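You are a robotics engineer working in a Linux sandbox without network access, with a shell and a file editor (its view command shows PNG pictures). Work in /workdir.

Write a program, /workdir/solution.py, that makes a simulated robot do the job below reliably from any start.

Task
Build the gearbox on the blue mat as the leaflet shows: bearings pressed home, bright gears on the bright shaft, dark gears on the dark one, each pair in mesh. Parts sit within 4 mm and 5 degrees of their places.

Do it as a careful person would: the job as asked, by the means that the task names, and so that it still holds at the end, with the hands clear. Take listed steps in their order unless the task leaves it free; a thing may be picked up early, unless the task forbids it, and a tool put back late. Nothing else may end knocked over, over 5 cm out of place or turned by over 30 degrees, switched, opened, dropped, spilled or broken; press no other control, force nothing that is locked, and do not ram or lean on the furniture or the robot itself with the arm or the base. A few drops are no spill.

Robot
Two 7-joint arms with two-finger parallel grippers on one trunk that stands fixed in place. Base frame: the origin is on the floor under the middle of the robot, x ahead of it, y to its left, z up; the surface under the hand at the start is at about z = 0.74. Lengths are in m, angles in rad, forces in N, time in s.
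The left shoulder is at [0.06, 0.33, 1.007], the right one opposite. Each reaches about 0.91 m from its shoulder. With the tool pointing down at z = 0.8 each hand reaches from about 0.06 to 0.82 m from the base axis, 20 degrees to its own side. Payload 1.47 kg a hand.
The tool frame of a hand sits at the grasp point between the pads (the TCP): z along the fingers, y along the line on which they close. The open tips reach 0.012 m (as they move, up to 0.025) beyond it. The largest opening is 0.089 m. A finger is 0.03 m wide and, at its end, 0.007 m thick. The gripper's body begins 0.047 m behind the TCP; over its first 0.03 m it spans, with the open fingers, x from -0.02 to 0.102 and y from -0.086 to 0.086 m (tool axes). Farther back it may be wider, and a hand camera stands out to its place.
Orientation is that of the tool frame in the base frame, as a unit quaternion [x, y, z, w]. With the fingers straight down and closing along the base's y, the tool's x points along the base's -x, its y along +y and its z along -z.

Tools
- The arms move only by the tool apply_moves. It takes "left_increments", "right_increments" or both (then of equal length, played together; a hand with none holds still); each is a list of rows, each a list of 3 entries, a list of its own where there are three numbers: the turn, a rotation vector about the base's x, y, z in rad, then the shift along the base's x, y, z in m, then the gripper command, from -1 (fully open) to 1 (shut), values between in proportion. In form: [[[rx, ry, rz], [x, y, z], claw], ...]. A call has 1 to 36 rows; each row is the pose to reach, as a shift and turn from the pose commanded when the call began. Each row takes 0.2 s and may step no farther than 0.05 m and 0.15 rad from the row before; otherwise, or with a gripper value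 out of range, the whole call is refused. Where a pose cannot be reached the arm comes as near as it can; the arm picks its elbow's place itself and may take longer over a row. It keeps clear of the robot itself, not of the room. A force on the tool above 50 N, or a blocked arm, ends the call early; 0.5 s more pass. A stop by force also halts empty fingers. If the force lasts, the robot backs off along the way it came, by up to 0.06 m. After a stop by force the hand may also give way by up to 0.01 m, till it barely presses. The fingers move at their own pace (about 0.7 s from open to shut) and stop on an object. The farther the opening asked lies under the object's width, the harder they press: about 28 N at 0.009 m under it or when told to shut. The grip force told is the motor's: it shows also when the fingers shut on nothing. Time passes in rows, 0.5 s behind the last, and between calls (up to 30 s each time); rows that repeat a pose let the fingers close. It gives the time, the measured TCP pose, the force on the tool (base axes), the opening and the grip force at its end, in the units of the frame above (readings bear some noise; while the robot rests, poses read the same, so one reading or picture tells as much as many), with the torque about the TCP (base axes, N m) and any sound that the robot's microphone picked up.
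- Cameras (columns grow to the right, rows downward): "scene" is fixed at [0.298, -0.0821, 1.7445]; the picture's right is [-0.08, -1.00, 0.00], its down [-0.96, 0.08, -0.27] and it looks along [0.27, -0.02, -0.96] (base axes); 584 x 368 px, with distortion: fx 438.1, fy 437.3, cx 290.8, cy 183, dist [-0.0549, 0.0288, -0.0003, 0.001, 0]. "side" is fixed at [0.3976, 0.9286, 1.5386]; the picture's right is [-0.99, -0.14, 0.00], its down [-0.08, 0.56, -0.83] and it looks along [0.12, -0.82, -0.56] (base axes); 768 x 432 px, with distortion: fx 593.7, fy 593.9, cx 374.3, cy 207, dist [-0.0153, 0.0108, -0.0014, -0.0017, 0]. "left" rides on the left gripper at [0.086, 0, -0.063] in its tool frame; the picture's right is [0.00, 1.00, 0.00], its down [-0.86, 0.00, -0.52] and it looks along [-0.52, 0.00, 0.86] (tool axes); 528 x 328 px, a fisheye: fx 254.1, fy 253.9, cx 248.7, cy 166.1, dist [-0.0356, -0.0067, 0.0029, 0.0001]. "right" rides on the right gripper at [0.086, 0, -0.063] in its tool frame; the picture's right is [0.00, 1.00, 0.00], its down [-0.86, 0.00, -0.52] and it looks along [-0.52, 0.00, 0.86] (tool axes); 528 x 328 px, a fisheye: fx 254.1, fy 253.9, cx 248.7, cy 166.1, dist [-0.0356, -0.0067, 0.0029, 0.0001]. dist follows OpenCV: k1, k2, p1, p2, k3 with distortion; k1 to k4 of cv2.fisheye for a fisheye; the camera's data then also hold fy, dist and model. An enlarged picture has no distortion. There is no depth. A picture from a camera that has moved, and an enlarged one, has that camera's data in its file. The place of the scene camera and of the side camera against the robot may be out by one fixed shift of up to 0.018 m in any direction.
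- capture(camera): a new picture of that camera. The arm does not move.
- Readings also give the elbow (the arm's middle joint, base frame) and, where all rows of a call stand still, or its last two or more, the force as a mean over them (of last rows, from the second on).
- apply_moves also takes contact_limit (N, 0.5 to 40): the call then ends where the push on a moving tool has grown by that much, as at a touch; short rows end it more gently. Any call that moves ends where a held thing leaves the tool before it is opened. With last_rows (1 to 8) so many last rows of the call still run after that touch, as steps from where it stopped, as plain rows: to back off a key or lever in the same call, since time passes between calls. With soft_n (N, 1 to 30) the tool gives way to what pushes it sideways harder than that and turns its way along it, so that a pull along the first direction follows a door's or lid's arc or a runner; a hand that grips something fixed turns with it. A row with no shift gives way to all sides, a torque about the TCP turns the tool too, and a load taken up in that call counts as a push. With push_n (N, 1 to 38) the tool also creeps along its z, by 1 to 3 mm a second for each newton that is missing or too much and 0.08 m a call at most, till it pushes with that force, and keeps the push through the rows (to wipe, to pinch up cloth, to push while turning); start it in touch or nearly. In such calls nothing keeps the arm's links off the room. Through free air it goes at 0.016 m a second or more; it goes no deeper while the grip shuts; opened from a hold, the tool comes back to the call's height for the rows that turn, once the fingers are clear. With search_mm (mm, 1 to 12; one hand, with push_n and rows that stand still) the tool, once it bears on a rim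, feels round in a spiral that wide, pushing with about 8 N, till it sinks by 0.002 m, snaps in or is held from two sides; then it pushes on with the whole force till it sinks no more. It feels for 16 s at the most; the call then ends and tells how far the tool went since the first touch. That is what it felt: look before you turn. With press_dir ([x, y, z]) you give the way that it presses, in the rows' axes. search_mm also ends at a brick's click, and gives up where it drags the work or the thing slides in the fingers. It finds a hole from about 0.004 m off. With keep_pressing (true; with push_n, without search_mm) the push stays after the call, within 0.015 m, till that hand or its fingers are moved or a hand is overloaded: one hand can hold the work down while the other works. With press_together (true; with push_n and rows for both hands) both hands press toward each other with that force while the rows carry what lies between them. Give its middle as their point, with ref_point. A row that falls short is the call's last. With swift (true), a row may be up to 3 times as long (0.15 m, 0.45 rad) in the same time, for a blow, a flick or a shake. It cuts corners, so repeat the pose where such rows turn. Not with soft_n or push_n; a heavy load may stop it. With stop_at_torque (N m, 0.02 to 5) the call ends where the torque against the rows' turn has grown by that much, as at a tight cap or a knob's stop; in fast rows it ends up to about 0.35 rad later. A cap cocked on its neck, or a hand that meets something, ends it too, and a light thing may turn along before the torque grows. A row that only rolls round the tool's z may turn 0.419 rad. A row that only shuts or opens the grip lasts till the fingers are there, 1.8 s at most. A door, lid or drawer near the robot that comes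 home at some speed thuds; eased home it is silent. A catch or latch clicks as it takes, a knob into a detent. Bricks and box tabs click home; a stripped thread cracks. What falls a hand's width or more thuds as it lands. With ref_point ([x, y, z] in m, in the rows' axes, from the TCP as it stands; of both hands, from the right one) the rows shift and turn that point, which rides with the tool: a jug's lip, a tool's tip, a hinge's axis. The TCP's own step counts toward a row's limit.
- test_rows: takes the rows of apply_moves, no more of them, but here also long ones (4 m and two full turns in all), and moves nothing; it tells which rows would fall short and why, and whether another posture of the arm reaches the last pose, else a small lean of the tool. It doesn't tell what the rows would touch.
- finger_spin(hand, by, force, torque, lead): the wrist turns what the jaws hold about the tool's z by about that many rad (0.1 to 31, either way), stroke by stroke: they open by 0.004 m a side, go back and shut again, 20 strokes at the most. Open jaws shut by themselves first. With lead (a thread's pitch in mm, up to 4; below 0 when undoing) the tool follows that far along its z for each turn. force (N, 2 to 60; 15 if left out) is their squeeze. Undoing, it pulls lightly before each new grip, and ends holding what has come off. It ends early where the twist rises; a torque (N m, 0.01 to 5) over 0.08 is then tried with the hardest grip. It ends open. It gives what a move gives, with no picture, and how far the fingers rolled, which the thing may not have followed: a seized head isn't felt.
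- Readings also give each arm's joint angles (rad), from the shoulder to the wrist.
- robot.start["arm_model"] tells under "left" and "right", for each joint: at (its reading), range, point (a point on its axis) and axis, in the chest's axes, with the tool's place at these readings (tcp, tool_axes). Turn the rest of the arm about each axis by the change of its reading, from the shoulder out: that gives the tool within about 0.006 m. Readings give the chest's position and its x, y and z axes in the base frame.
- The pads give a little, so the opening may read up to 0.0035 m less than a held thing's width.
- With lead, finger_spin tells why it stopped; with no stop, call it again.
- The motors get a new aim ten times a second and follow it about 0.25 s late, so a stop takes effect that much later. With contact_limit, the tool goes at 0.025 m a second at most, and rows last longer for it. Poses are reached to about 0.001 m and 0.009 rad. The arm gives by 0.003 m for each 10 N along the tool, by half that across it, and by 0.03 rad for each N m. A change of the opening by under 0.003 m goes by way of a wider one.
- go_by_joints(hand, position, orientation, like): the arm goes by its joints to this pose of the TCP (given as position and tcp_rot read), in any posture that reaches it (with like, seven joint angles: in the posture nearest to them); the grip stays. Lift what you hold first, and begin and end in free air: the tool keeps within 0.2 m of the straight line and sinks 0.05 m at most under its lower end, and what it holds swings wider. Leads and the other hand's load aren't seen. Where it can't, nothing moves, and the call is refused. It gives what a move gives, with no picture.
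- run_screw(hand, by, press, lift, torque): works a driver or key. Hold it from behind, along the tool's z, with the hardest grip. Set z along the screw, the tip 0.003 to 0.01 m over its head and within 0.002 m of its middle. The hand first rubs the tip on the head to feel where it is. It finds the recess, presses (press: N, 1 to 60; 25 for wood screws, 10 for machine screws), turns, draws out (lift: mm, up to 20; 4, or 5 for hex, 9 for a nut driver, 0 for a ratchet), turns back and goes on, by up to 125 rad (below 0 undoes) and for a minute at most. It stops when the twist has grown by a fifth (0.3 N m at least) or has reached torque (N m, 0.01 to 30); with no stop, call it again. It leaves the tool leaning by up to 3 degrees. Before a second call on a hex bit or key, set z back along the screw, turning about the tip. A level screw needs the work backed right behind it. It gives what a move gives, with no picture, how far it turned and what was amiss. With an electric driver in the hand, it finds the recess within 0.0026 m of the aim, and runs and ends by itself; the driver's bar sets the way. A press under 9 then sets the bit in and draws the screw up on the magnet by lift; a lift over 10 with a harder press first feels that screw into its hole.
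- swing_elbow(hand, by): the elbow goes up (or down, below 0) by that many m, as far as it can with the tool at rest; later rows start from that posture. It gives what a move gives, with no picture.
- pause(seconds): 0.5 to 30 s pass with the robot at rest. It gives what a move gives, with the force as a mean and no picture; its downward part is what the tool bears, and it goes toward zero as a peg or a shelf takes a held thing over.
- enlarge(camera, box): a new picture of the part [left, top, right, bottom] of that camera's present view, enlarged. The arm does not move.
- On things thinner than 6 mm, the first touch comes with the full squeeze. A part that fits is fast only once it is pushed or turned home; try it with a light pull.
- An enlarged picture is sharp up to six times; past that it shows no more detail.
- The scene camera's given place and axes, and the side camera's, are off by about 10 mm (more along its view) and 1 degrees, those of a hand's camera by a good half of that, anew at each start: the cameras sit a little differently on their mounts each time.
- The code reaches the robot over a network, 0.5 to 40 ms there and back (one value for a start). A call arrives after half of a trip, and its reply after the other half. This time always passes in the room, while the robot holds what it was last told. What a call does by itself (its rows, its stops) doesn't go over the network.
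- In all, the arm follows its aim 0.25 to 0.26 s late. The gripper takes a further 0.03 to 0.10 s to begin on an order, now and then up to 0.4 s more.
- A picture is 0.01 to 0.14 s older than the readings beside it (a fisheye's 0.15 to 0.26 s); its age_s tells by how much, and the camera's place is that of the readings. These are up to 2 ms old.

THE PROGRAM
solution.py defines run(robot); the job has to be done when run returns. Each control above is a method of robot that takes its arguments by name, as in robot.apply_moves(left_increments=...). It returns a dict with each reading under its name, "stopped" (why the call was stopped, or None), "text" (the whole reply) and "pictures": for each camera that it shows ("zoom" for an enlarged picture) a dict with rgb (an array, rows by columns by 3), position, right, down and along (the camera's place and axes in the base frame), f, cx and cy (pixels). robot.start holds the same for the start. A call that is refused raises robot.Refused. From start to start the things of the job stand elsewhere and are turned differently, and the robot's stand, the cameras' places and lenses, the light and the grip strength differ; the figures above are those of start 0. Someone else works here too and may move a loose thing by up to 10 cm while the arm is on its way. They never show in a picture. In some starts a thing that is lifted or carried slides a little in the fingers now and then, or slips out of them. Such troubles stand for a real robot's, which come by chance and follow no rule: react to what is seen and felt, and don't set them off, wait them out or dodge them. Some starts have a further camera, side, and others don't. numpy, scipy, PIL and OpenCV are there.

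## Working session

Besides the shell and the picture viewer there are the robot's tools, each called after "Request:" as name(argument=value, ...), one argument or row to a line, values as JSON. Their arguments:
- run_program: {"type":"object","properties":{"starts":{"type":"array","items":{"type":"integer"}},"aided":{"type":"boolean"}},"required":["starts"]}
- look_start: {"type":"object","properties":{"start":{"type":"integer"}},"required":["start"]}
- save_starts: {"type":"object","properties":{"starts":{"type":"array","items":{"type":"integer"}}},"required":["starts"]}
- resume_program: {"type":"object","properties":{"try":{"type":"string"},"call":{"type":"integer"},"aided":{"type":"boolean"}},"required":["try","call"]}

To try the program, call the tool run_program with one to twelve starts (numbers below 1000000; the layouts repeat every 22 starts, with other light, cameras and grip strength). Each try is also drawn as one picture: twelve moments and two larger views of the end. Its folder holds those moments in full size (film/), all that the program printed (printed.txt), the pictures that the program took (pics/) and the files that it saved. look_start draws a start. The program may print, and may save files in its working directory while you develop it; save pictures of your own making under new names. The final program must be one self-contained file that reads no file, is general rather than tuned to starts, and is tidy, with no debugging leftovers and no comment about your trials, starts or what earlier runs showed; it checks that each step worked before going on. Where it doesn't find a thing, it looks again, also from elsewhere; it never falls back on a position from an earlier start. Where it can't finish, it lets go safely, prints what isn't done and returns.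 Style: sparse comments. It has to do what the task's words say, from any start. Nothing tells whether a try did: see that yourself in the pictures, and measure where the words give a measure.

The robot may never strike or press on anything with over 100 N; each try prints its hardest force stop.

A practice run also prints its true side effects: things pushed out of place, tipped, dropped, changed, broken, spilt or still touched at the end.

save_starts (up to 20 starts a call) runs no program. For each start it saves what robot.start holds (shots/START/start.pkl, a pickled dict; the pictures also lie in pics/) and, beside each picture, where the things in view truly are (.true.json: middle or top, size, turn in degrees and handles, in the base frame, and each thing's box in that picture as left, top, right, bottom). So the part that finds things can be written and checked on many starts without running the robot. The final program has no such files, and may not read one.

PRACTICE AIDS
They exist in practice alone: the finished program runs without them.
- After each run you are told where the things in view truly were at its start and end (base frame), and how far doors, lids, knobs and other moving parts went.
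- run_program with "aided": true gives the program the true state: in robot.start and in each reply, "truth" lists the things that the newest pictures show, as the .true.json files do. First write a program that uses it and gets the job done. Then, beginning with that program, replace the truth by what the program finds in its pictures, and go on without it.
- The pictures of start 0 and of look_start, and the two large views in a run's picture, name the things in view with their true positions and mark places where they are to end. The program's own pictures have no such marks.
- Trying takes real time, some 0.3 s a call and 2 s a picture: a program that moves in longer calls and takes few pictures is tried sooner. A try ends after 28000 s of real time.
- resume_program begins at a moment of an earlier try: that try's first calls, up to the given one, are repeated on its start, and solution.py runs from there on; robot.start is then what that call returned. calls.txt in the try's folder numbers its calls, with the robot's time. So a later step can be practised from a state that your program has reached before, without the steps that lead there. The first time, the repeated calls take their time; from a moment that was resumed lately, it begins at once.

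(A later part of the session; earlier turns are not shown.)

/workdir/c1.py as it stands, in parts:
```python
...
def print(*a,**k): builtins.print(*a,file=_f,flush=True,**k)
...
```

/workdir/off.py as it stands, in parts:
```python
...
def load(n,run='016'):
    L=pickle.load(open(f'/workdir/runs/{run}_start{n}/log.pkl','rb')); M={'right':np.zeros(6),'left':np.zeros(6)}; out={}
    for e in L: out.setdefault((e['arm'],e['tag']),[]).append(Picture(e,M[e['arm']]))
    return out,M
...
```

```bash
cd /workdir; ls; wc -l src/*; cat src/head.py src/util.py src/kin.py src/picture.py
```

```text
c1.py
dev.py
mock.py
off.py
old
pics
runs
shots
solution.py
src
start0
tmp
  179 src/arm.py
   86 src/case.py
   14 src/head.py
   81 src/kin.py
  128 src/picture.py
   39 src/util.py
  527 total
"""Builds the gearbox on the blue mat. Lengths are in m and angles in rad unless marked mm."""
import itertools
import math
import time
from dataclasses import dataclass, replace

import cv2
import numpy as np
from scipy import ndimage
from scipy.optimize import least_squares
from scipy.spatial.transform import Rotation

MM = 0.001
TABLE = 0.74
UP = np.array([0.0, 0.0, 1.0])
DOWN = np.diag([-1.0, 1.0, -1.0])


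class Trouble(Exception):
    pass


def norm(v):
    return np.linalg.norm(v, axis=-1)


def unit(v):
    return v / (norm(v)[..., None] + 1e-12)


def wrap(angle, period=2 * math.pi):
    return (angle + period / 2) % period - period / 2


def turn_of(rotvec):
    return Rotation.from_rotvec(rotvec).as_matrix()


def heading(angle):
    return np.stack([np.cos(angle), np.sin(angle), 0 * np.asarray(angle)], -1)


def around(count):
    return np.arange(count) * (2 * math.pi / count)


def at_height(point, z):
    return np.array([point[0], point[1], z])


def hand_rotation(yaw, pitch=0.0):
    """Fingers down, the hand camera looking along yaw; pitch leans the fingers that way."""
    return turn_of(np.multiply.outer(yaw, UP)) @ turn_of([0, -pitch, 0]) @ DOWN
class Kinematics:
    """One arm's joints, from robot.start["arm_model"]; works on batches of postures."""

    def __init__(self, model, chest, chest_axes):
        self.at = np.array(model["at"])
        self.range = np.array(model["range"])
        self.axes = unit(np.array(model["axis"]) @ chest_axes)
        self.points = np.array(model["point"]) @ chest_axes + chest
        self.tcp = np.array(model["tcp"]) @ chest_axes + chest
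        self.tool = (np.array(model["tool_axes"]) @ chest_axes).T
        shoulder, elbow, wrist = self.points[[0, 3, 5]]
        z = self.tool[:, 2]
        self.upper, self.fore = norm(elbow - shoulder), norm(wrist - elbow)
        self.upper_bend = math.acos(abs(self.axes[2] @ unit(elbow - shoulder)))
        self.fore_bend = math.acos(abs(self.axes[4] @ unit(wrist - elbow)))
        self.hand = (self.tcp - wrist) @ z
        side = self.tcp - wrist - self.hand * z
        self.offset = norm(side)
        own = self._axes(wrist[None], z, unit(side)[None])[0][0]
        self.signs = np.sign((own * self.axes).sum(-1))
        self.zero = self._angles(self.axes, self.tool[:, 0])

    def _axes(self, wrist, z, radial):
        line = wrist - self.points[0]
        span = norm(line)[:, None]
        line = line / span
        cos_s = (self.upper ** 2 + span ** 2 - self.fore ** 2) / (2 * self.upper * span)
        cos_w = (self.fore ** 2 + span ** 2 - self.upper ** 2) / (2 * self.fore * span)
        at_shoulder = np.arccos(np.clip(cos_s, -1, 1)) + self.upper_bend
        at_wrist = np.arccos(np.clip(cos_w, -1, 1)) + self.fore_bend
        out, down = (line * radial).sum(-1, keepdims=True), (line @ z)[:, None]
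        ratio = np.cos(at_wrist) / np.hypot(out, down)
        pitch = np.arctan2(down, out) + np.arccos(np.clip(ratio, -1, 1))
        fore = np.cos(pitch) * radial + np.sin(pitch) * z
        below = unit(fore - (fore * line).sum(-1, keepdims=True) * line)
        upper = np.cos(at_shoulder) * line - np.sin(at_shoulder) * below
        one = np.ones_like(line)
        axes = [one * UP, unit(np.cross(UP, upper)), upper, np.cross(line, below), fore, np.cross(z, radial), one * z]
        possible = (span[:, 0] < self.upper + self.fore - 0.006) & (abs(ratio[:, 0]) < 0.995)
        return np.stack(axes, 1), possible

    @staticmethod
    def _angles(axes, tool_x):
        edge = np.ones_like(axes[..., :1, :])
        before = np.concatenate([edge * [1, 0, 0], axes[..., :-1, :]], -2)
        after = np.concatenate([axes[..., 1:, :], edge * tool_x], -2)
        return np.arctan2((np.cross(before, after) * axes).sum(-1), (before * after).sum(-1))

    def postures(self, position, rotation, swings=np.arange(-1.0, 0.81, 0.1)):
        """Elbow-up joint angles that reach a pose, and the wrist's swing for each."""
        z = rotation[:, 2]
        heading = position - self.hand * z - self.points[0]
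        heading = math.atan2(heading[1], heading[0]) + swings
        radial = unit(np.cross(z, np.stack([-np.sin(heading), np.cos(heading), 0 * heading], -1)))
        axes, possible = self._axes(position - self.hand * z - self.offset * radial, z, radial)
        axes = axes[possible] * self.signs[:, None]
        axes = np.concatenate([axes, axes * np.array([1, -1, 1, 1, 1, 1, 1])[:, None]])
        middle = self.range.mean(1)
        joints = middle + wrap(self.at + self._angles(axes, rotation[:, 0]) - self.zero - middle)
        within = ((joints > self.range[:, 0] + 0.12) & (joints < self.range[:, 1] - 0.12)).all(1)
        return joints[within], np.tile(swings[possible], 2)[within]

    def forward(self, joints):
        """Tool positions and rotations, and the centres of the balls that cover the links."""
        turn, shift = np.tile(np.eye(3), (len(joints), 1, 1)), np.zeros((len(joints), 3))
        points, axes = [], []
        for axis, point, sign, angle in zip(self.axes, self.points, self.signs, (joints - self.at).T):
            points.append(turn @ point + shift)
            axes.append(turn @ axis * sign)
            step = Rotation.from_rotvec(angle[:, None] * axis).as_matrix()
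            shift = shift + np.einsum("nij,nj->ni", turn, point - step @ point)
            turn = turn @ step
        shoulder, elbow, wrist, flange = points[0], points[3], points[5], points[6]
        upper, hinge, fore, fork, z = axes[2:]
        balls = [shoulder + 0.19 * upper, elbow - 0.055 * hinge, elbow + 0.04 * hinge, wrist - 0.27 * fore,
                 wrist - 0.17 * fore, wrist - 0.09 * fore + 0.045 * fork, wrist - 0.04 * fore + 0.055 * fork,
                 wrist + 0.055 * fork, wrist - 0.015 * fork, flange - 0.1 * z, flange - 0.05 * z, flange]
        return turn @ self.tcp + shift, turn @ self.tool, np.stack(balls, 1)


LINK_RADII = np.array([0.065, 0.07, 0.065, 0.06, 0.052, 0.042, 0.042, 0.044, 0.05, 0.045, 0.045, 0.047])
CAMERA_PLACE = np.array([0.086, 0.0, -0.063])
CAMERA_AXES = np.array([[0.0, 1.0, 0.0], [-0.85592, 0.0, -0.51711], [-0.51711, 0.0, 0.85592]])


class Picture:
    """A hand camera's picture. mount is that camera's error (shift, turn), shared by its pictures."""

    def __init__(self, data, mount):
        self.rgb, self.mount = data["rgb"], mount
        self.place = np.array(data["position"])
        left, _, right = np.linalg.svd([data["right"], data["down"], data["along"]])
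        self.axes = left @ right
        self.focus = np.array([data["f"], data.get("fy", data["f"])])
        self.centre = np.array([data["cx"], data["cy"]]) - 0.5
        self.fisheye = data["dist"] if data.get("model") == "fisheye" else None
        self.size = np.array(self.rgb.shape[1::-1])
        self.smooth = cv2.GaussianBlur(np.sqrt(self.rgb.astype(np.float32)), (0, 0), 0.8)
        self.field = None

    @property
    def eye(self):
        return self.place + self.mount[:3] @ self.axes

    def tool(self):
        rotation = self.axes.T @ CAMERA_AXES
        return self.place - rotation @ CAMERA_PLACE, rotation

    def project(self, points):
        local = (points - self.eye) @ (self.axes.T @ turn_of(self.mount[3:]))
        flat, depth = local[..., :2], local[..., 2:]
        if self.fisheye is None:
            return flat / np.maximum(depth, 1e-3) * self.focus + self.centre
        angle = np.arctan2(norm(flat)[..., None], depth)
        bent = angle * (1 + sum(k * angle ** (2 * i + 2) for i, k in enumerate(self.fisheye)))
        return unit(flat) * bent * self.focus + self.centre

    def shows(self, pixels, border=3):
        return ((pixels > border) & (pixels < self.size - 1 - border)).all(-1)

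    def sample(self, image, pixels):
        grid = pixels.astype(np.float32).reshape(-1, pixels.shape[-2], 2)
        values = cv2.remap(image, grid, None, cv2.INTER_LINEAR, borderMode=cv2.BORDER_REPLICATE)
        return values.reshape(pixels.shape[:-1] + image.shape[2:])

    def normals(self, points, tangents):
        pixels = self.project(points)
        along = unit(self.project(points + 1e-4 * tangents) - pixels)
        return pixels, along[..., ::-1] * [1, -1]

    def nearest_edges(self, points, tangents, reach):
        """For each point the strongest edge within reach (pixels) across its tangent, and its normal."""
        pixels, normals = self.normals(points, tangents)
        steps = np.arange(-reach - 1, reach + 1.1, 0.5)
        strip = self.sample(self.smooth, pixels[:, None] + steps[:, None] * normals[:, None])
        slope = norm(ndimage.gaussian_filter1d(strip, 1.2, axis=1, order=1, mode="nearest"))
        peaks = (slope[:, 1:-1] > slope[:, :-2]) & (slope[:, 1:-1] >= slope[:, 2:])
        best = (peaks * slope[:, 1:-1] / (1 + (steps[1:-1] / reach * 2) ** 2)).argmax(1)
        before, top, after = (slope[np.arange(len(best)), best + i] for i in range(3))
        offsets = steps[best + 1] + 0.25 * (before - after) / np.minimum(before - 2 * top + after, -1e-9)
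        found = peaks.any(1) & (top > 0.03) & self.shows(pixels, reach + 2)
        return pixels + offsets[:, None] * normals, normals, found

    def edge_support(self, points, tangents):
        """For each point, from -1 to 1: how well the picture has an edge there along its tangent."""
        pixels, normals = self.normals(points, tangents)
        if self.field is None:
            self.field = edge_field(self.smooth)
        field = self.sample(self.field, pixels)
        return (field * doubled(normals)).sum(-1)

    def plan(self, corner, shape, step, z):
        """The picture laid on the level z: rows along x, columns along y. Also where it is valid."""
        cells = np.moveaxis(np.indices(shape), 0, -1) * step + corner[:2]
        pixels = self.project(np.dstack([cells, np.full(shape, z)]))
        return self.sample(self.smooth, pixels), self.shows(pixels)


def doubled(directions):
    x, y = directions[..., 0], directions[..., 1]
    return np.stack([x * x - y * y, 2 * x * y], -1)


def edge_field(image):
    """Edge directions as doubled angles, saturating at weak contrast."""
    dx, dy = (cv2.Sobel(image, cv2.CV_32F, *order, scale=1 / 8) for order in ((1, 0), (0, 1)))
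    xx, yy, xy = ((a * b) @ np.ones(3, np.float32) for a, b in ((dx, dx), (dy, dy), (dx, dy)))
    return np.dstack([xx - yy, 2 * xy]) / (xx + yy + 0.2 ** 2)[..., None]


def match(field, points, tangents, step):
    """Mean edge support of a flat outline, for its origin at each cell of a plan's edge field."""
    cells = np.round(points[:, :2] / step).astype(int)
    half = abs(cells).max()
    kernel = np.zeros((2 * half + 1, 2 * half + 1, 2), np.float32)
    np.add.at(kernel, tuple((cells + half).T), doubled(tangents[:, :2] * [1, -1]) / len(points))
    return sum(cv2.filter2D(field[..., i], -1, kernel[..., i], borderType=cv2.BORDER_CONSTANT) for i in range(2))


def circle(centre, radius, count=32):
    angles = around(count)
    return centre + radius * heading(angles), heading(angles + math.pi / 2)


def segment(begin, end, count):
    return np.linspace(begin, end, count + 2)[1:-1], np.tile(unit(np.subtract(end, begin)), (count, 1))


def joined(pieces):
    return tuple(np.concatenate(column) for column in zip(*pieces))


def fit_edges(pictures, outline, guess, spread, reaches):
    """Adjusts values so that outline(values, picture) -> points, tangents lies on the pictures' edges."""
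    values = guess
    for reach in reaches:
        edges = [picture.nearest_edges(*outline(values, picture), reach) for picture in pictures]

        def misfit(trial):
            gaps = [((picture.project(outline(trial, picture)[0]) - pixels) * normals).sum(1)[found]
                    for picture, (pixels, normals, found) in zip(pictures, edges)]
            return np.concatenate([softened(np.concatenate(gaps) / (0.15 * reach)), (trial - guess) / spread])

        values = least_squares(misfit, values, x_scale=spread, max_nfev=8).x
    return values


def softened(residuals):
    return np.sign(residuals) * np.sqrt(np.log1p(residuals ** 2))
```

```bash
cd /workdir; cat src/arm.py src/case.py; cat off.py; cat c1.py; cat mock.py
```

```text
FULL_OPENING = 0.0888
PAD_HALF_WIDTH = 0.015


def tip_length(opening):
    return np.interp(opening, [0, 0.015, 0.03, 0.045, 0.06, 0.075, 0.0888],
                     [0.0244, 0.0252, 0.0251, 0.0236, 0.0212, 0.0173, 0.0123])


def hand_balls(opening):
    """The hand as balls (x, y, z, radius) in the tool frame."""
    gap, tip = opening / 2 / MM, tip_length(opening) / MM
    knuckle = np.interp(2 * gap, [0, 22, 45, 89], [52, 62, 71, 86])
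    balls = []
    for y in (gap + 0.5, gap + 7):
        balls += [(x, y, tip, 0) for x in np.linspace(-13, 13, 7)]
        balls += [(x, y, tip - up, 0) for x in (-15, 15) for up in (2, 8, 16, 28, 40)]
    balls += [(x, gap + 12, tip - up, 0) for x in (-10, -3.5, 3.5, 10) for up in (8, 22)]
    balls += [(x, gap + 8 + s * (knuckle - gap - 18), -18 - s * 34, 10) for x in (-4, 4) for s in (0, 0.35, 0.7, 1)]
    balls += [(x, y, -53, 6) for x in (-15, -5, 5, 15) for y in (5, 15, 25, 36, 47)]
    balls += [(0, y, z, r) for y in (10, 32) for z, r in ((-78, 27), (-105, 31), (-132, 36))]
    balls += [(x, -y, z, r) for x, y, z, r in balls]
    balls += [(-38, 0, -92, 23), (-38, 0, -112, 23), (90, 0, -68, 20), (72, 0, -82, 11), (54, 0, -96, 11)]
    return np.array(balls) * MM


def placed(balls, positions, rotations):
    return positions[..., None, :] + balls[:, :3] @ np.swapaxes(rotations, -1, -2)


class Arm:
    """Moves one arm by dead reckoning from the commanded pose, and takes its pictures."""

    def __init__(self, robot, side, bench):
        start = robot.start
        self.robot, self.side, self.bench = robot, side, bench
        self.kinematics = Kinematics(start["arm_model"][side], np.array(start["chest position"]), np.array(start["chest axes"]))
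        self.mount = np.zeros(6)
        self.lens = start["pictures"][side]
        self.reply, self.heard = start, []
        self.opening = FULL_OPENING
        self.load = np.zeros((0, 4))
        self.other = None
        self.moved_at = 0.0
        self.adopt_reading()

    def read(self, name):
        return np.array(self.reply[f"{self.side}_{name}"])

    def adopt_reading(self):
        self.position, self.rotation = self.read("position"), Rotation.from_quat(self.read("tcp_rot")).as_matrix()

    def act(self, control, **arguments):
        self.reply = control(**arguments)
        self.moved_at = time.process_time()
        self.heard += [line for line in self.reply["text"].splitlines() if line.startswith("heard")]
        if self.reply["stopped"]:
            self.adopt_reading()
        return self.reply["stopped"]

    def slide(self, *stages, step=0.04, **options):
        """Runs through stages, each a shift or a new opening; returns why it was stopped, if so."""
        rows, offset, opening = [], np.zeros(3), self.opening
        for stage in stages:
            if np.isscalar(stage):
                opening = stage
                stops = [offset] * (1 if len(stages) == 1 else 3)
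            else:
                stops = np.linspace(offset, offset + stage, max(1, math.ceil(norm(stage) / step)) + 1)[1:]
            rows += [[[0, 0, 0], stop.tolist(), float(np.clip(1 - 2 * opening / FULL_OPENING, -1, 1))] for stop in stops]
            offset = stops[-1]
        self.position, self.opening = self.position + offset, opening
        return self.act(self.robot.apply_moves, **{f"{self.side}_increments": rows}, **options)

    def balls(self):
        return np.concatenate([hand_balls(max(self.opening, float(self.read("grip_width")))), self.load])

    def body(self, joints, hand):
        positions, rotations, links = self.kinematics.forward(joints)
        return np.concatenate([links, placed(hand, positions, rotations)], 1), np.concatenate([LINK_RADII, hand[:, 3]])

    def link_clearance(self, joints):
        return (self.bench.gap(self.kinematics.forward(joints)[2]) - LINK_RADII).min(1)

    def postures(self, position, rotation, near=None):
        """Joint angles for a pose that keep the links clear, the plainest first."""
        joints, swings = self.kinematics.postures(position, rotation)
        if not len(joints):
            return joints
        clearance = self.link_clearance(joints)
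        cost = abs(swings) + 0.3 * abs(joints[:, 2]) + 25 * np.maximum(0.04 - clearance, 0)
        if near is not None:
            cost = cost + 0.15 * abs(joints - near)[:, :6].sum(1)
        order = np.argsort(cost)
        return joints[order][clearance[order] > 0.012]

    def path_is_clear(self, begin, end, hand, other):
        share = np.linspace(0, 1, 8 + int(abs(end - begin).max() * 10))[:, None]
        joints = begin + share * (end - begin)
        path = self.kinematics.forward(joints)[0]
        if norm(path - path[0] - share * (path[-1] - path[0])).max() > 0.16 or path[:, 2].min() < path[[0, -1], 2].min() - 0.03:
            return False
        centres, radii = self.body(joints, hand)
        gaps = self.bench.gap(centres) - radii
        large = radii > 0.009
        apart = (norm(centres[:, large, None] - other[0]) - other[1]).min(2) - radii[large]
        return all((gap.min(0) > np.minimum(margin, np.minimum(gap[0], gap[-1]) - 0.003)).all()
                   for gap, margin in ((gaps, 0.012), (apart, 0.05))) and apart[-1].min() > 0.02

    def route(self, position, rotation):
        """Postures to pass through on the way to a pose, or None."""
        here, hand = self.read("joint angles"), self.balls()
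        centres, radii = self.other.body(self.other.read("joint angles")[None], self.other.balls())
        other = centres[0, radii > 0.009], radii[radii > 0.009]
        goals = self.postures(position, rotation, here)[:4]
        for goal in goals[:2]:
            if self.path_is_clear(here, goal, hand, other):
                return [goal]
        shoulder = self.kinematics.points[0]
        for (pull, rise), goal, shares in itertools.product(((0.06, 0.04), (0.15, 0.08), (0.25, 0.15)), goals, ([0.5], [0], [1], [0, 1])):
            route = [here]
            for share in shares:
                joints = here + share * (goal - here)
                via, turned = (value[0] for value in self.kinematics.forward(joints[None])[:2])
                inward = at_height(shoulder, via[2]) - via + [0, 0.3 if self.side == "right" else 0, 0]
                route += list(self.postures(via + pull * unit(inward) + rise * UP, turned, joints)[:1])
            route.append(goal)
            if len(route) > 2 and all(self.path_is_clear(a, b, hand, other) for a, b in zip(route, route[1:])):
                return route[1:]
        return None

    def follow(self, route, position, rotation):
        for joints in route:
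            pose = (position, rotation) if joints is route[-1] else (v[0] for v in self.kinematics.forward(joints[None])[:2])
            self.position, self.rotation = pose
            stopped = self.act(self.robot.go_by_joints, hand=self.side, position=self.position.tolist(),
                               orientation=Rotation.from_matrix(self.rotation).as_quat().tolist(), like=joints.tolist())
            if stopped:
                raise Trouble(f"the {self.side} arm was stopped on its way: {stopped}")

    def travel(self, position, rotation):
        route = self.route(position, rotation)
        if route is None:
            raise Trouble(f"no clear way for the {self.side} arm")
        self.follow(route, position, rotation)

    def picture(self, target=None, radius=None):
        """The whole view, or the part of it within radius of target, enlarged."""
        time.sleep(max(0.0, 0.3 - (time.process_time() - self.moved_at)))
        self.moved_at = -math.inf
        if target is None:
            return Picture(self.robot.capture(camera=self.side)["pictures"][self.side], self.mount)
        right, down, along = CAMERA_AXES @ self.rotation.T
        lens = Picture(dict(self.lens, position=self.position + self.rotation @ CAMERA_PLACE, right=right, down=down, along=along), self.mount)
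        half = np.clip(lens.focus[0] * math.atan(radius / norm(target - lens.eye)), 24, lens.size.min() / 2)
        middle = np.clip(lens.project(target), half, lens.size - half)
        box = np.round([*(middle - half), *(middle + half)]).tolist()
        return Picture(self.robot.enlarge(camera=self.side, box=box)["pictures"]["zoom"], self.mount)

    def view(self, target, radius, distance, unlike=(), hidden=None):
        """Takes the camera to a clear sight of target, away from the eyes in unlike; None if it can't."""
        options, hand = [], self.balls()
        for yaw, pitch in itertools.product(around(16), (0.0, 0.25, -0.25, 0.5)):
            rotation = hand_rotation(yaw, pitch)
            ray = rotation @ [-0.276, 0, 0.961]
            eye = target - distance * ray
            position = eye - rotation @ CAMERA_PLACE
            cost = abs(pitch) + norm(position - self.position) + 0.1 * norm(rotation[:, 0] - self.rotation[:, 0])
            cost += sum(2 * math.exp(-(norm(unit(target - other) - ray) / 0.4) ** 2) for other in unlike)
            if hidden is not None:
                cost += 3 * hidden(eye)
            options.append((cost, position, rotation))
        for _, position, rotation in sorted(options, key=lambda option: option[0]):
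            if (self.bench.gap(placed(hand, position, rotation)) - hand[:, 3]).min() > 0.02:
                route = self.route(position, rotation)
                if route:
                    self.follow(route, position, rotation)
                    return self.picture(target, radius)
        return None
# The case in mm: origin on the bright shaft's axis, the dark shaft toward -y, heights over the table.
RIM, FLOOR = 54, 38
BRIGHT_SEAT, DARK_SEAT, DRUM_HOLE, SPINDLE_HOLE = (0, 0), (0, -39.74), (50.1, -15.05), (27.4, -78.9)
DOWEL_HOLES = ((-41.08, 24.11), (55.2, -100.47))
BOLT_HOLES = ((33.03, 108.24), (-20.99, 108.22), (55.09, 66.21), (-43.06, 66.21), (66.15, 14.12), (78.22, -50.08),
              (12.06, -112.47), (-32.1, -82.28), (-51.21, -28.07))
CRANK = (5.9, 68.3)
CHAMBER = np.array([(*BRIGHT_SEAT, 26.5), (*DARK_SEAT, 42), (*SPINDLE_HOLE, 28), (*DRUM_HOLE, 23)])
RIM_HOLES = [(*hole, 5.05) for hole in DOWEL_HOLES] + [(*hole, 2.84) for hole in BOLT_HOLES]


def rim_holes():
    return [circle(np.array([x, y, 0]) * MM, radius * MM, 24) for x, y, radius in RIM_HOLES]


def rim_outline():
    outward = heading(around(360))
    widest = CHAMBER[(outward[:, :2] @ CHAMBER[:, :2].T + CHAMBER[:, 2]).argmax(1)]
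    corners = (widest * [1, 1, 0] + widest[:, 2:] * outward) * MM
    corners = np.concatenate([corners, corners[:1]])
    length = np.concatenate([[0], np.cumsum(norm(np.diff(corners, axis=0)))])
    wall = np.stack([np.interp(np.linspace(0, length[-1], 160, endpoint=False), length, c) for c in corners.T], 1)
    crank = circle(np.array([*CRANK, 0]) * MM, 38.7 * MM, 100)
    return joined([(wall, unit(np.roll(wall, -1, 0) - np.roll(wall, 1, 0))), crank, *rim_holes()])


class Case:
    def __init__(self, pose):
        self.pose = np.array(pose)
        self.turn = turn_of(self.pose[3] * UP)

    def spot(self, place, height):
        return self.pose[:3] + self.turn @ [place[0], place[1], height - RIM] * MM

    def lay(self, points, tangents):
        return self.pose[:3] + points @ self.turn.T, tangents @ self.turn.T


def find_case(picture, middle, span, step, yaws):
    """The best fit of the rim within span of middle, and its score."""
    count = int(2 * span / step)
    corner = at_height(middle, TABLE + RIM * MM) - [span, span, 0]
    plan, valid = picture.plan(corner, (count, count), step, corner[2])
    field = cv2.GaussianBlur(edge_field(plan) * valid[..., None], (0, 0), 1.0)
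    points, tangents = rim_outline()
    best = (-1, None)
    for yaw in yaws:
        turn = turn_of(yaw * UP)
        score = match(field, points @ turn.T, tangents @ turn.T, step)
        cell = np.unravel_index(score.argmax(), score.shape)
        if score[cell] > best[0]:
            best = score[cell], Case([*(corner + np.array([*cell, 0]) * step), yaw])
    return best


def calibrate(pictures, case, case_known):
    """Fits a hand camera's mount, and the case unless it is known, to pictures of the rim's holes."""
    mount, holes = pictures[0].mount, joined(rim_holes())
    guess = np.concatenate([mount, case.pose])
    spread = np.array([0.006] * 3 + [0.012] * 3 + ([1e-5] * 4 if case_known else [0.02, 0.02, 0.002, 0.1]))
    centres = np.array(RIM_HOLES) * [MM, MM, 0]
    sights = []
    for picture in pictures:
        seen = find_case(picture, case.pose, 0.16, 0.001, case.pose[3] + np.arange(-0.07, 0.08, 0.02))[1]
        pixels = []
        for hole in rim_holes():
            points, tangents = seen.lay(*hole)
            shifts = np.moveaxis(np.mgrid[-10:11, -10:11, :1], 0, -1).reshape(-1, 1, 3) * 0.4 * MM
            support = picture.edge_support(points + shifts, tangents).mean(1)
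            pixels.append(picture.project(points.mean(0) + shifts[support.argmax(), 0]))
        sights.append((np.array(pixels), picture.shows(np.array(pixels), 12)))

    def lay(values, outline):
        mount[:] = values[:6]
        return Case(values[6:]).lay(*outline)

    def misfit(values):
        points = lay(values, (centres, centres))[0]
        gaps = [(picture.project(points) - pixels)[shown].ravel() for picture, (pixels, shown) in zip(pictures, sights)]
        return np.concatenate([*gaps, (values - guess) / spread])

    values = least_squares(misfit, guess, x_scale=spread, loss="soft_l1").x
    values = fit_edges(pictures, lambda trial, _: lay(trial, holes), values, spread, (3, 2))
    points, tangents = lay(values, holes)
    support = [picture.edge_support(points, tangents)[picture.shows(picture.project(points))] for picture in pictures]
    return Case(values[6:]), min(np.median(each) if len(each) > 72 else 0 for each in support)
import pickle,sys,glob,json
from PIL import Image
ns=globals()
for f in ('head','util','kin','picture','case','parts','bench','arm'):
    try: exec(compile(open(f'/workdir/src/{f}.py').read(),f'src/{f}.py','exec'),ns)
    except FileNotFoundError: pass
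np.set_printoptions(precision=2,suppress=True,linewidth=200)
from dev import grid
def load(n,run='016'):
    L=pickle.load(open(f'/workdir/runs/{run}_start{n}/log.pkl','rb')); M={'right':np.zeros(6),'left':np.zeros(6)}; out={}
    for e in L: out.setdefault((e['arm'],e['tag']),[]).append(Picture(e,M[e['arm']]))
    return out,M
def cal(n):
    P,M=load(n); c=pickle.load(open(f'/workdir/tmp/cal{n}.pkl','rb')); M['right'][:]=c[0]; M['left'][:]=c[1]; return P,Case(c[2])
def rgbplan(p,corner,shape,step,z):
    a,v=p.plan(np.array(corner),shape,step,z); return (np.clip(a**2,0,255)*v[...,None]).astype(np.uint8)
STARTS=(0,1,9,14,15,29)
import builtins, pickle
_f=open('log.txt','w')
def print(*a,**k): builtins.print(*a,file=_f,flush=True,**k)
class Bench:
    def gap(s,p):
        x,y,z=np.moveaxis(p,-1,0)
        return np.minimum.reduce([z-0.86,y+0.47,np.maximum(0.73-x,z-1.02)])
def run(robot):
    t0=time.time(); bench=Bench(); R=Arm(robot,'right',bench); L=Arm(robot,'left',bench); R.other=L; L.other=R; log=[]
    def snap(arm,tag,*a,p=None):
        p=p or arm.picture(*a); log.append(dict(tag=tag,arm=arm.side,rgb=p.rgb,position=p.place,right=p.axes[0],down=p.axes[1],along=p.axes[2],f=p.focus[0],fy=p.focus[1],cx=p.centre[0]+.5,cy=p.centre[1]+.5,model='fisheye' if p.fisheye is not None else None,dist=p.fisheye))
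        t,r=p.tool(); print(tag,arm.reply['time'],round(time.time()-t0),'cam-cmd',np.round((t-arm.position)*1000,2),'read-cmd',np.round((arm.read('position')-arm.position)*1000,2),np.round(Rotation.from_matrix(r@arm.rotation.T).as_rotvec()*1000,1),arm.read('joint angles').round(2),p.focus[0])
    def view(arm,tag,P,yaw,height,rad,pitch=0,ang=0.27):
        P=np.array(P); rot=hand_rotation(yaw,pitch); eye=P+height*(UP-math.tan(ang+pitch)*heading(yaw))
        try: arm.travel(eye-rot@CAMERA_PLACE,rot)
        except Trouble as e: print(tag,P,yaw,e); return
        snap(arm,tag,P,rad)
    L.travel(np.array([0.3,0.45,1.05]),hand_rotation(1.0))
    R.slide(0.0)
    for p,yaw in (([0.5,-0.25,1.12],6.0),([0.5,0.05,1.12],0.2)):
        R.travel(np.array(p),hand_rotation(yaw,0.1)); snap(R,'over')
    for yaw,pitch in ((1.3,0),(2.5,0.25),(3.9,-0.25),(5.2,0)): view(R,'case',[0.62,-0.14,0.79],yaw,0.23,0.115,pitch)
    def tile(arm,P):
        p=arm.view(np.array([*P,0.74]),0.16,0.37)
        if p: snap(arm,'tile',p=p)
        else: print('no view',P)
    for P in ([0.42,-0.39],[0.62,-0.39],[0.82,-0.38],[0.7,-0.14],[0.42,-0.14],[0.42,0.12],[0.62,0.12],[0.8,0.13]): tile(R,P)
    if robot.start['right_position'][0]>0.483:
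        R.travel(np.array([0.6,-0.15,0.95]),hand_rotation(3.0))
        for d in ([0,0,0],[0.0005,0,0],[0.0005,0,0],[0,0.0005,0],[0,0.0005,0],[0,0,-0.004],[0,0,-0.004],[0,0,-0.03],[0,0,0.03]):
            R.slide(np.array(d)); snap(R,'nudge')
    R.travel(np.array([0.36,-0.25,1.03]),hand_rotation(3.5)); L.slide(0.0); eyes=[]
    for i in range(3):
        p=L.view(np.array([0.6,-0.08,0.79]),0.115,0.26,eyes); eyes.append(p.eye); snap(L,'case',p=p)
    tile(L,[0.82,0.17])
    pickle.dump(log,open('log.pkl','wb'))
import pickle, numpy as np
from scipy.spatial.transform import Rotation as Rot
class Mock:
    """kinematics only, grey pictures"""
    class Refused(Exception): pass
    def __init__(s,n,ns):
        s.ns=ns; s.start=pickle.load(open(f'/workdir/shots/{n}/start.pkl','rb')); s.r={k:v for k,v in s.start.items() if k not in('pictures','arm_model')}; s.calls=0
        s.K={h:ns['Kinematics'](s.start['arm_model'][h],np.array(s.start['chest position']),np.eye(3)) for h in('left','right')}
    def go_by_joints(s,hand,position,orientation,like):
        q0=np.array(s.r[hand+'_joint angles']); s.calls+=1
        s.r.update({hand+'_position':position,hand+'_tcp_rot':orientation,hand+'_joint angles':like,'time':round(s.r['time']+1.5+abs(q0-like).max()*0.5,1),'stopped':None}); return dict(s.r)
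    def apply_moves(s,**k):
        s.calls+=1
        for h in('left','right'):
            rows=k.get(h+'_increments')
            if not rows: continue
            assert len(rows)<=36; P=np.array([[0,0,0]]+[r[1] for r in rows]); assert np.linalg.norm(np.diff(P,axis=0),axis=1).max()<=0.05
            p=np.array(s.r[h+'_position'])+rows[-1][1]; R=Rot.from_quat(s.r[h+'_tcp_rot']).as_matrix()
            q,_=s.K[h].postures(p,R,np.arange(-1.2,1.0,0.02))
            if len(q): s.r[h+'_joint angles']=list(q[abs(q-s.r[h+'_joint angles']).sum(1).argmin()])
            else: print('MOCK: unreachable slide',p)
            s.r.update({h+'_position':list(p),h+'_grip_width':(1-rows[-1][2])/2*0.0888,'time':round(s.r['time']+0.5+0.2*len(rows),1),'stopped':None})
        return dict(s.r)
    def cam(s,h):
        R=Rot.from_quat(s.r[h+'_tcp_rot']).as_matrix(); a=s.ns['CAMERA_AXES']@R.T
        return dict(s.start['pictures'][h],position=np.array(s.r[h+'_position'])+R@s.ns['CAMERA_PLACE'],right=a[0],down=a[1],along=a[2])
    def capture(s,camera): return {'pictures':{camera:s.cam(camera)}}
    def enlarge(s,camera,box):
        assert 0<=box[0]<box[2]<=528 and 0<=box[1]<box[3]<=328,box
        return {'pictures':{'zoom':s.cam(camera)}}
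if __name__=='__main__':
    import sys,os,time
    ns={'__name__':'sol'}; src=open('/workdir/solution.py').read(); os.chdir('/workdir/tmp'); exec(compile(src,'solution.py','exec'),ns); time.sleep=lambda t:0
    for n in sys.argv[1:]: ns['run'](Mock(int(n),ns))
```

View /workdir/start0/pics/000_scene.png

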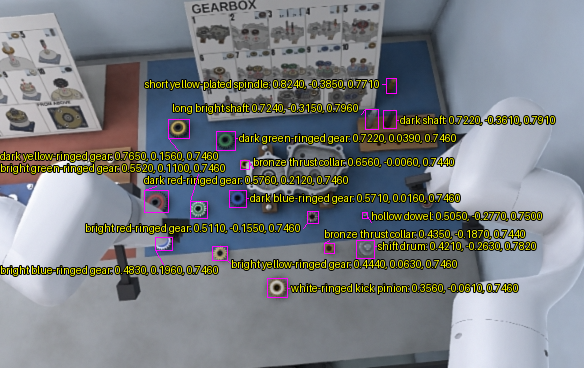

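```bash
cd /workdir; cat dev.py; cat tmp/t.py; ls runs; ls shots; ls shots/0/pics; python -c "
import json; d=json.load(open('shots/0/pics/000_scene.true.json')); print(type(d)); print(json.dumps(d)[:3000])"
```

```text
import numpy as np, cv2, pickle, json, glob
from PIL import Image
def project(p,P):
    P=np.asarray(P,float); d=P-np.array(p['position'])
    x=d@np.array(p['right']);y=d@np.array(p['down']);z=d@np.array(p['along'])
    fy=p.get('fy',p['f']); m=p.get('model')
    if m=='fisheye':
        r=np.hypot(x,y)+1e-12; t=np.arctan2(r,z); k=p['dist']
        td=t*(1+k[0]*t**2+k[1]*t**4+k[2]*t**6+k[3]*t**8); a=x/r*td;b=y/r*td
    else:
        a=x/z;b=y/z
        if m=='radial':
            k1,k2,p1,p2,k3=p['dist']; r2=a*a+b*b; s=1+k1*r2+k2*r2**2+k3*r2**3
            a,b=a*s+2*p1*a*b+p2*(r2+2*a*a), b*s+p1*(r2+2*b*b)+2*p2*a*b
    return np.stack([p['f']*a+p['cx'],fy*b+p['cy']],-1)
def top(p,x0,x1,y0,y1,z,res):
    xs=np.arange(x1,x0,-res);ys=np.arange(y1,y0,-res)
    X,Y=np.meshgrid(xs,ys,indexing='ij')
    uv=project(p,np.stack([X,Y,np.full_like(X,z)],-1)).astype(np.float32)
    return cv2.remap(p['rgb'],uv[...,0],uv[...,1],cv2.INTER_CUBIC)
def grid(ims,cols,out='tmp/m.png'):
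    h=max(i.shape[0] for i in ims);w=max(i.shape[1] for i in ims);rows=(len(ims)+cols-1)//cols
    M=np.zeros((h*rows,w*cols,3),np.uint8)
    for k,i in enumerate(ims):
        if i.ndim==2:i=np.dstack([i]*3)
        M[k//cols*h:k//cols*h+i.shape[0],k%cols*w:k%cols*w+i.shape[1]]=i
    Image.fromarray(M).save(out if out.startswith('/') else '/workdir/'+out)
exec(open('/workdir/off.py').read())
for n in STARTS:
    P,M=load(n); t=time.time()
    r=[find_case(p,np.array([0.62,-0.1,0]),0.45,0.002,around(90)) for p in P['right','over']]
    t1=time.time(); s,c=max(r,key=lambda a:a[0])
    c2,q=calibrate(P['right','case'],c,False); t2=time.time()
    c3,q3=calibrate(P['left','case'],c2,True)
    print(n,[(round(float(a),2),b.pose*[1e3,1e3,1e3,57.3]) for a,b in r],'\n  ',c2.pose*[1e3,1e3,1e3,57.3],round(q,2),round(q3,2),M['right']*1e3,M['left']*1e3,round(t1-t,1),round(t2-t1,1))
    pickle.dump((M['right'],M['left'],c2.pose),open(f'/workdir/tmp/cal{n}.pkl','wb'))
    res=[]
    for p in P['right','case']+P['left','case']:
        pts,tan=c2.lay(*joined(rim_holes())); px,nr,ok=p.nearest_edges(pts,tan,2); d=((p.project(pts)-px)*nr).sum(1)[ok]; res.append(np.median(abs(d)))
    print('   res px',np.array(res))
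001_start0
003_start0
005_start0
006_start0
007_start0
008_start0
009_start0
010_start0
011_start0
012_start0
013_start0
014_start0
015_start0
015_start1
015_start15
015_start9
016_start0
016_start1
016_start14
016_start15
016_start29
016_start9
0
1
10
11
12
13
14
15
16
17
18
19
2
20
21
3
4
5
6
7
8
9
000_left.json
000_left.png
000_left.true.json
000_right.json
000_right.png
000_right.true.json
000_scene.json
000_scene.png
000_scene.true.json
000_side.json
000_side.png
000_side.true.json
<class 'dict'>
{"time_s": 0.0, "things": [{"name": "long bright shaft", "centre": [0.724, -0.315, 0.796], "size": [0.018, 0.018, 0.102], "yaw": -92.0, "tilt": 0, "foot_top_z": [0.745, 0.847], "box": [365, 109, 378, 129]}, {"name": "dark shaft", "centre": [0.722, -0.361, 0.791], "size": [0.018, 0.018, 0.092], "yaw": -92.0, "tilt": 0, "foot_top_z": [0.745, 0.837], "box": [383, 110, 396, 128]}, {"name": "short yellow-plated spindle", "centre": [0.824, -0.385, 0.771], "size": [0.018, 0.018, 0.062], "yaw": -159.0, "tilt": 0, "foot_top_z": [0.74, 0.801], "box": [386, 78, 396, 93]}, {"name": "shift drum", "centre": [0.421, -0.263, 0.782], "size": [0.032, 0.031, 0.084], "yaw": 140.0, "tilt": 0, "foot_top_z": [0.74, 0.824], "box": [356, 240, 374, 258]}, {"name": "bronze thrust collar", "centre": [0.656, -0.006, 0.744], "size": [0.022, 0.022, 0.009], "yaw": 32.0, "tilt": 0, "foot_top_z": [0.74, 0.749], "box": [240, 160, 249, 169]}, {"name": "bronze thrust collar", "centre": [0.435, -0.187, 0.744], "size": [0.022, 0.022, 0.009], "yaw": -73.0, "tilt": 0, "foot_top_z": [0.74, 0.749], "box": [324, 243, 334, 253]}, {"name": "hollow dowel", "centre": [0.505, -0.277, 0.75], "size": [0.01, 0.01, 0.02], "yaw": 101.0, "tilt": 0, "foot_top_z": [0.74, 0.76], "box": [362, 212, 367, 218]}, {"name": "bright red-ringed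 gear", "centre": [0.511, -0.155, 0.746], "size": [0.026, 0.027, 0.012], "yaw": 157.0, "tilt": 0, "foot_top_z": [0.74, 0.752], "box": [307, 211, 318, 223]}, {"name": "dark red-ringed gear", "centre": [0.576, 0.212, 0.746], "size": [0.059, 0.059, 0.012], "yaw": 47.0, "tilt": 0, "foot_top_z": [0.74, 0.752], "box": [144, 190, 168, 212]}, {"name": "bright yellow-ringed gear", "centre": [0.444, 0.063, 0.746], "size": [0.034, 0.034, 0.012], "yaw": 79.0, "tilt": 0, "foot_top_z": [0.74, 0.752], "box": [212, 246, 227, 260]}, {"name": "dark yellow-ringed gear", "centre": [0.765, 0.156, 0.746], "size": [0.052, 0.052, 0.012], "yaw": 63.0, "tilt": 0, "foot_top_z": [0.74, 0.752], "box": [168, 119, 189, 138]}, {"name": "bright green-ringed gear", "centre": [0.552, 0.11, 0.746], "size": [0.039, 0.039, 0.012], "yaw": 88.0, "tilt": 0, "foot_top_z": [0.74, 0.752], "box": [190, 201, 207, 218]}, {"name": "dark green-ringed gear", "centre": [0.722, 0.039, 0.746], "size": [0.046, 0.046, 0.012], "yaw": -107.0, "tilt": 0, "foot_top_z": [0.74, 0.752], "box": [216, 131, 235, 150]}, {"name": "bright blue-ringed gear", "centre": [0.483, 0.196, 0.746], "size": [0.044, 0.045, 0.012], "yaw": 162.0, "tilt": 0, "foot_top_z": [0.74, 0.752], "box": [155, 237, 172, 250]}, {"name": "dark blue-ringed gear", "centre": [0.571, 0.016, 0.746], "size": [0.041, 0.041, 0.012], "yaw": -3.0, "tilt": 0, "foot_top_z": [0.74, 0.752], "box": [229, 190, 246, 207]}, {"name": "white-ringed kick pinion", "centre": [0.356, -0.061, 0.746], "size": [0.043, 0.043, 0.012], "yaw": 1.0, "tilt": 0, "foot_top_z": [0.74, 0.752], "box": [267, 278, 287, 297]}]}
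```

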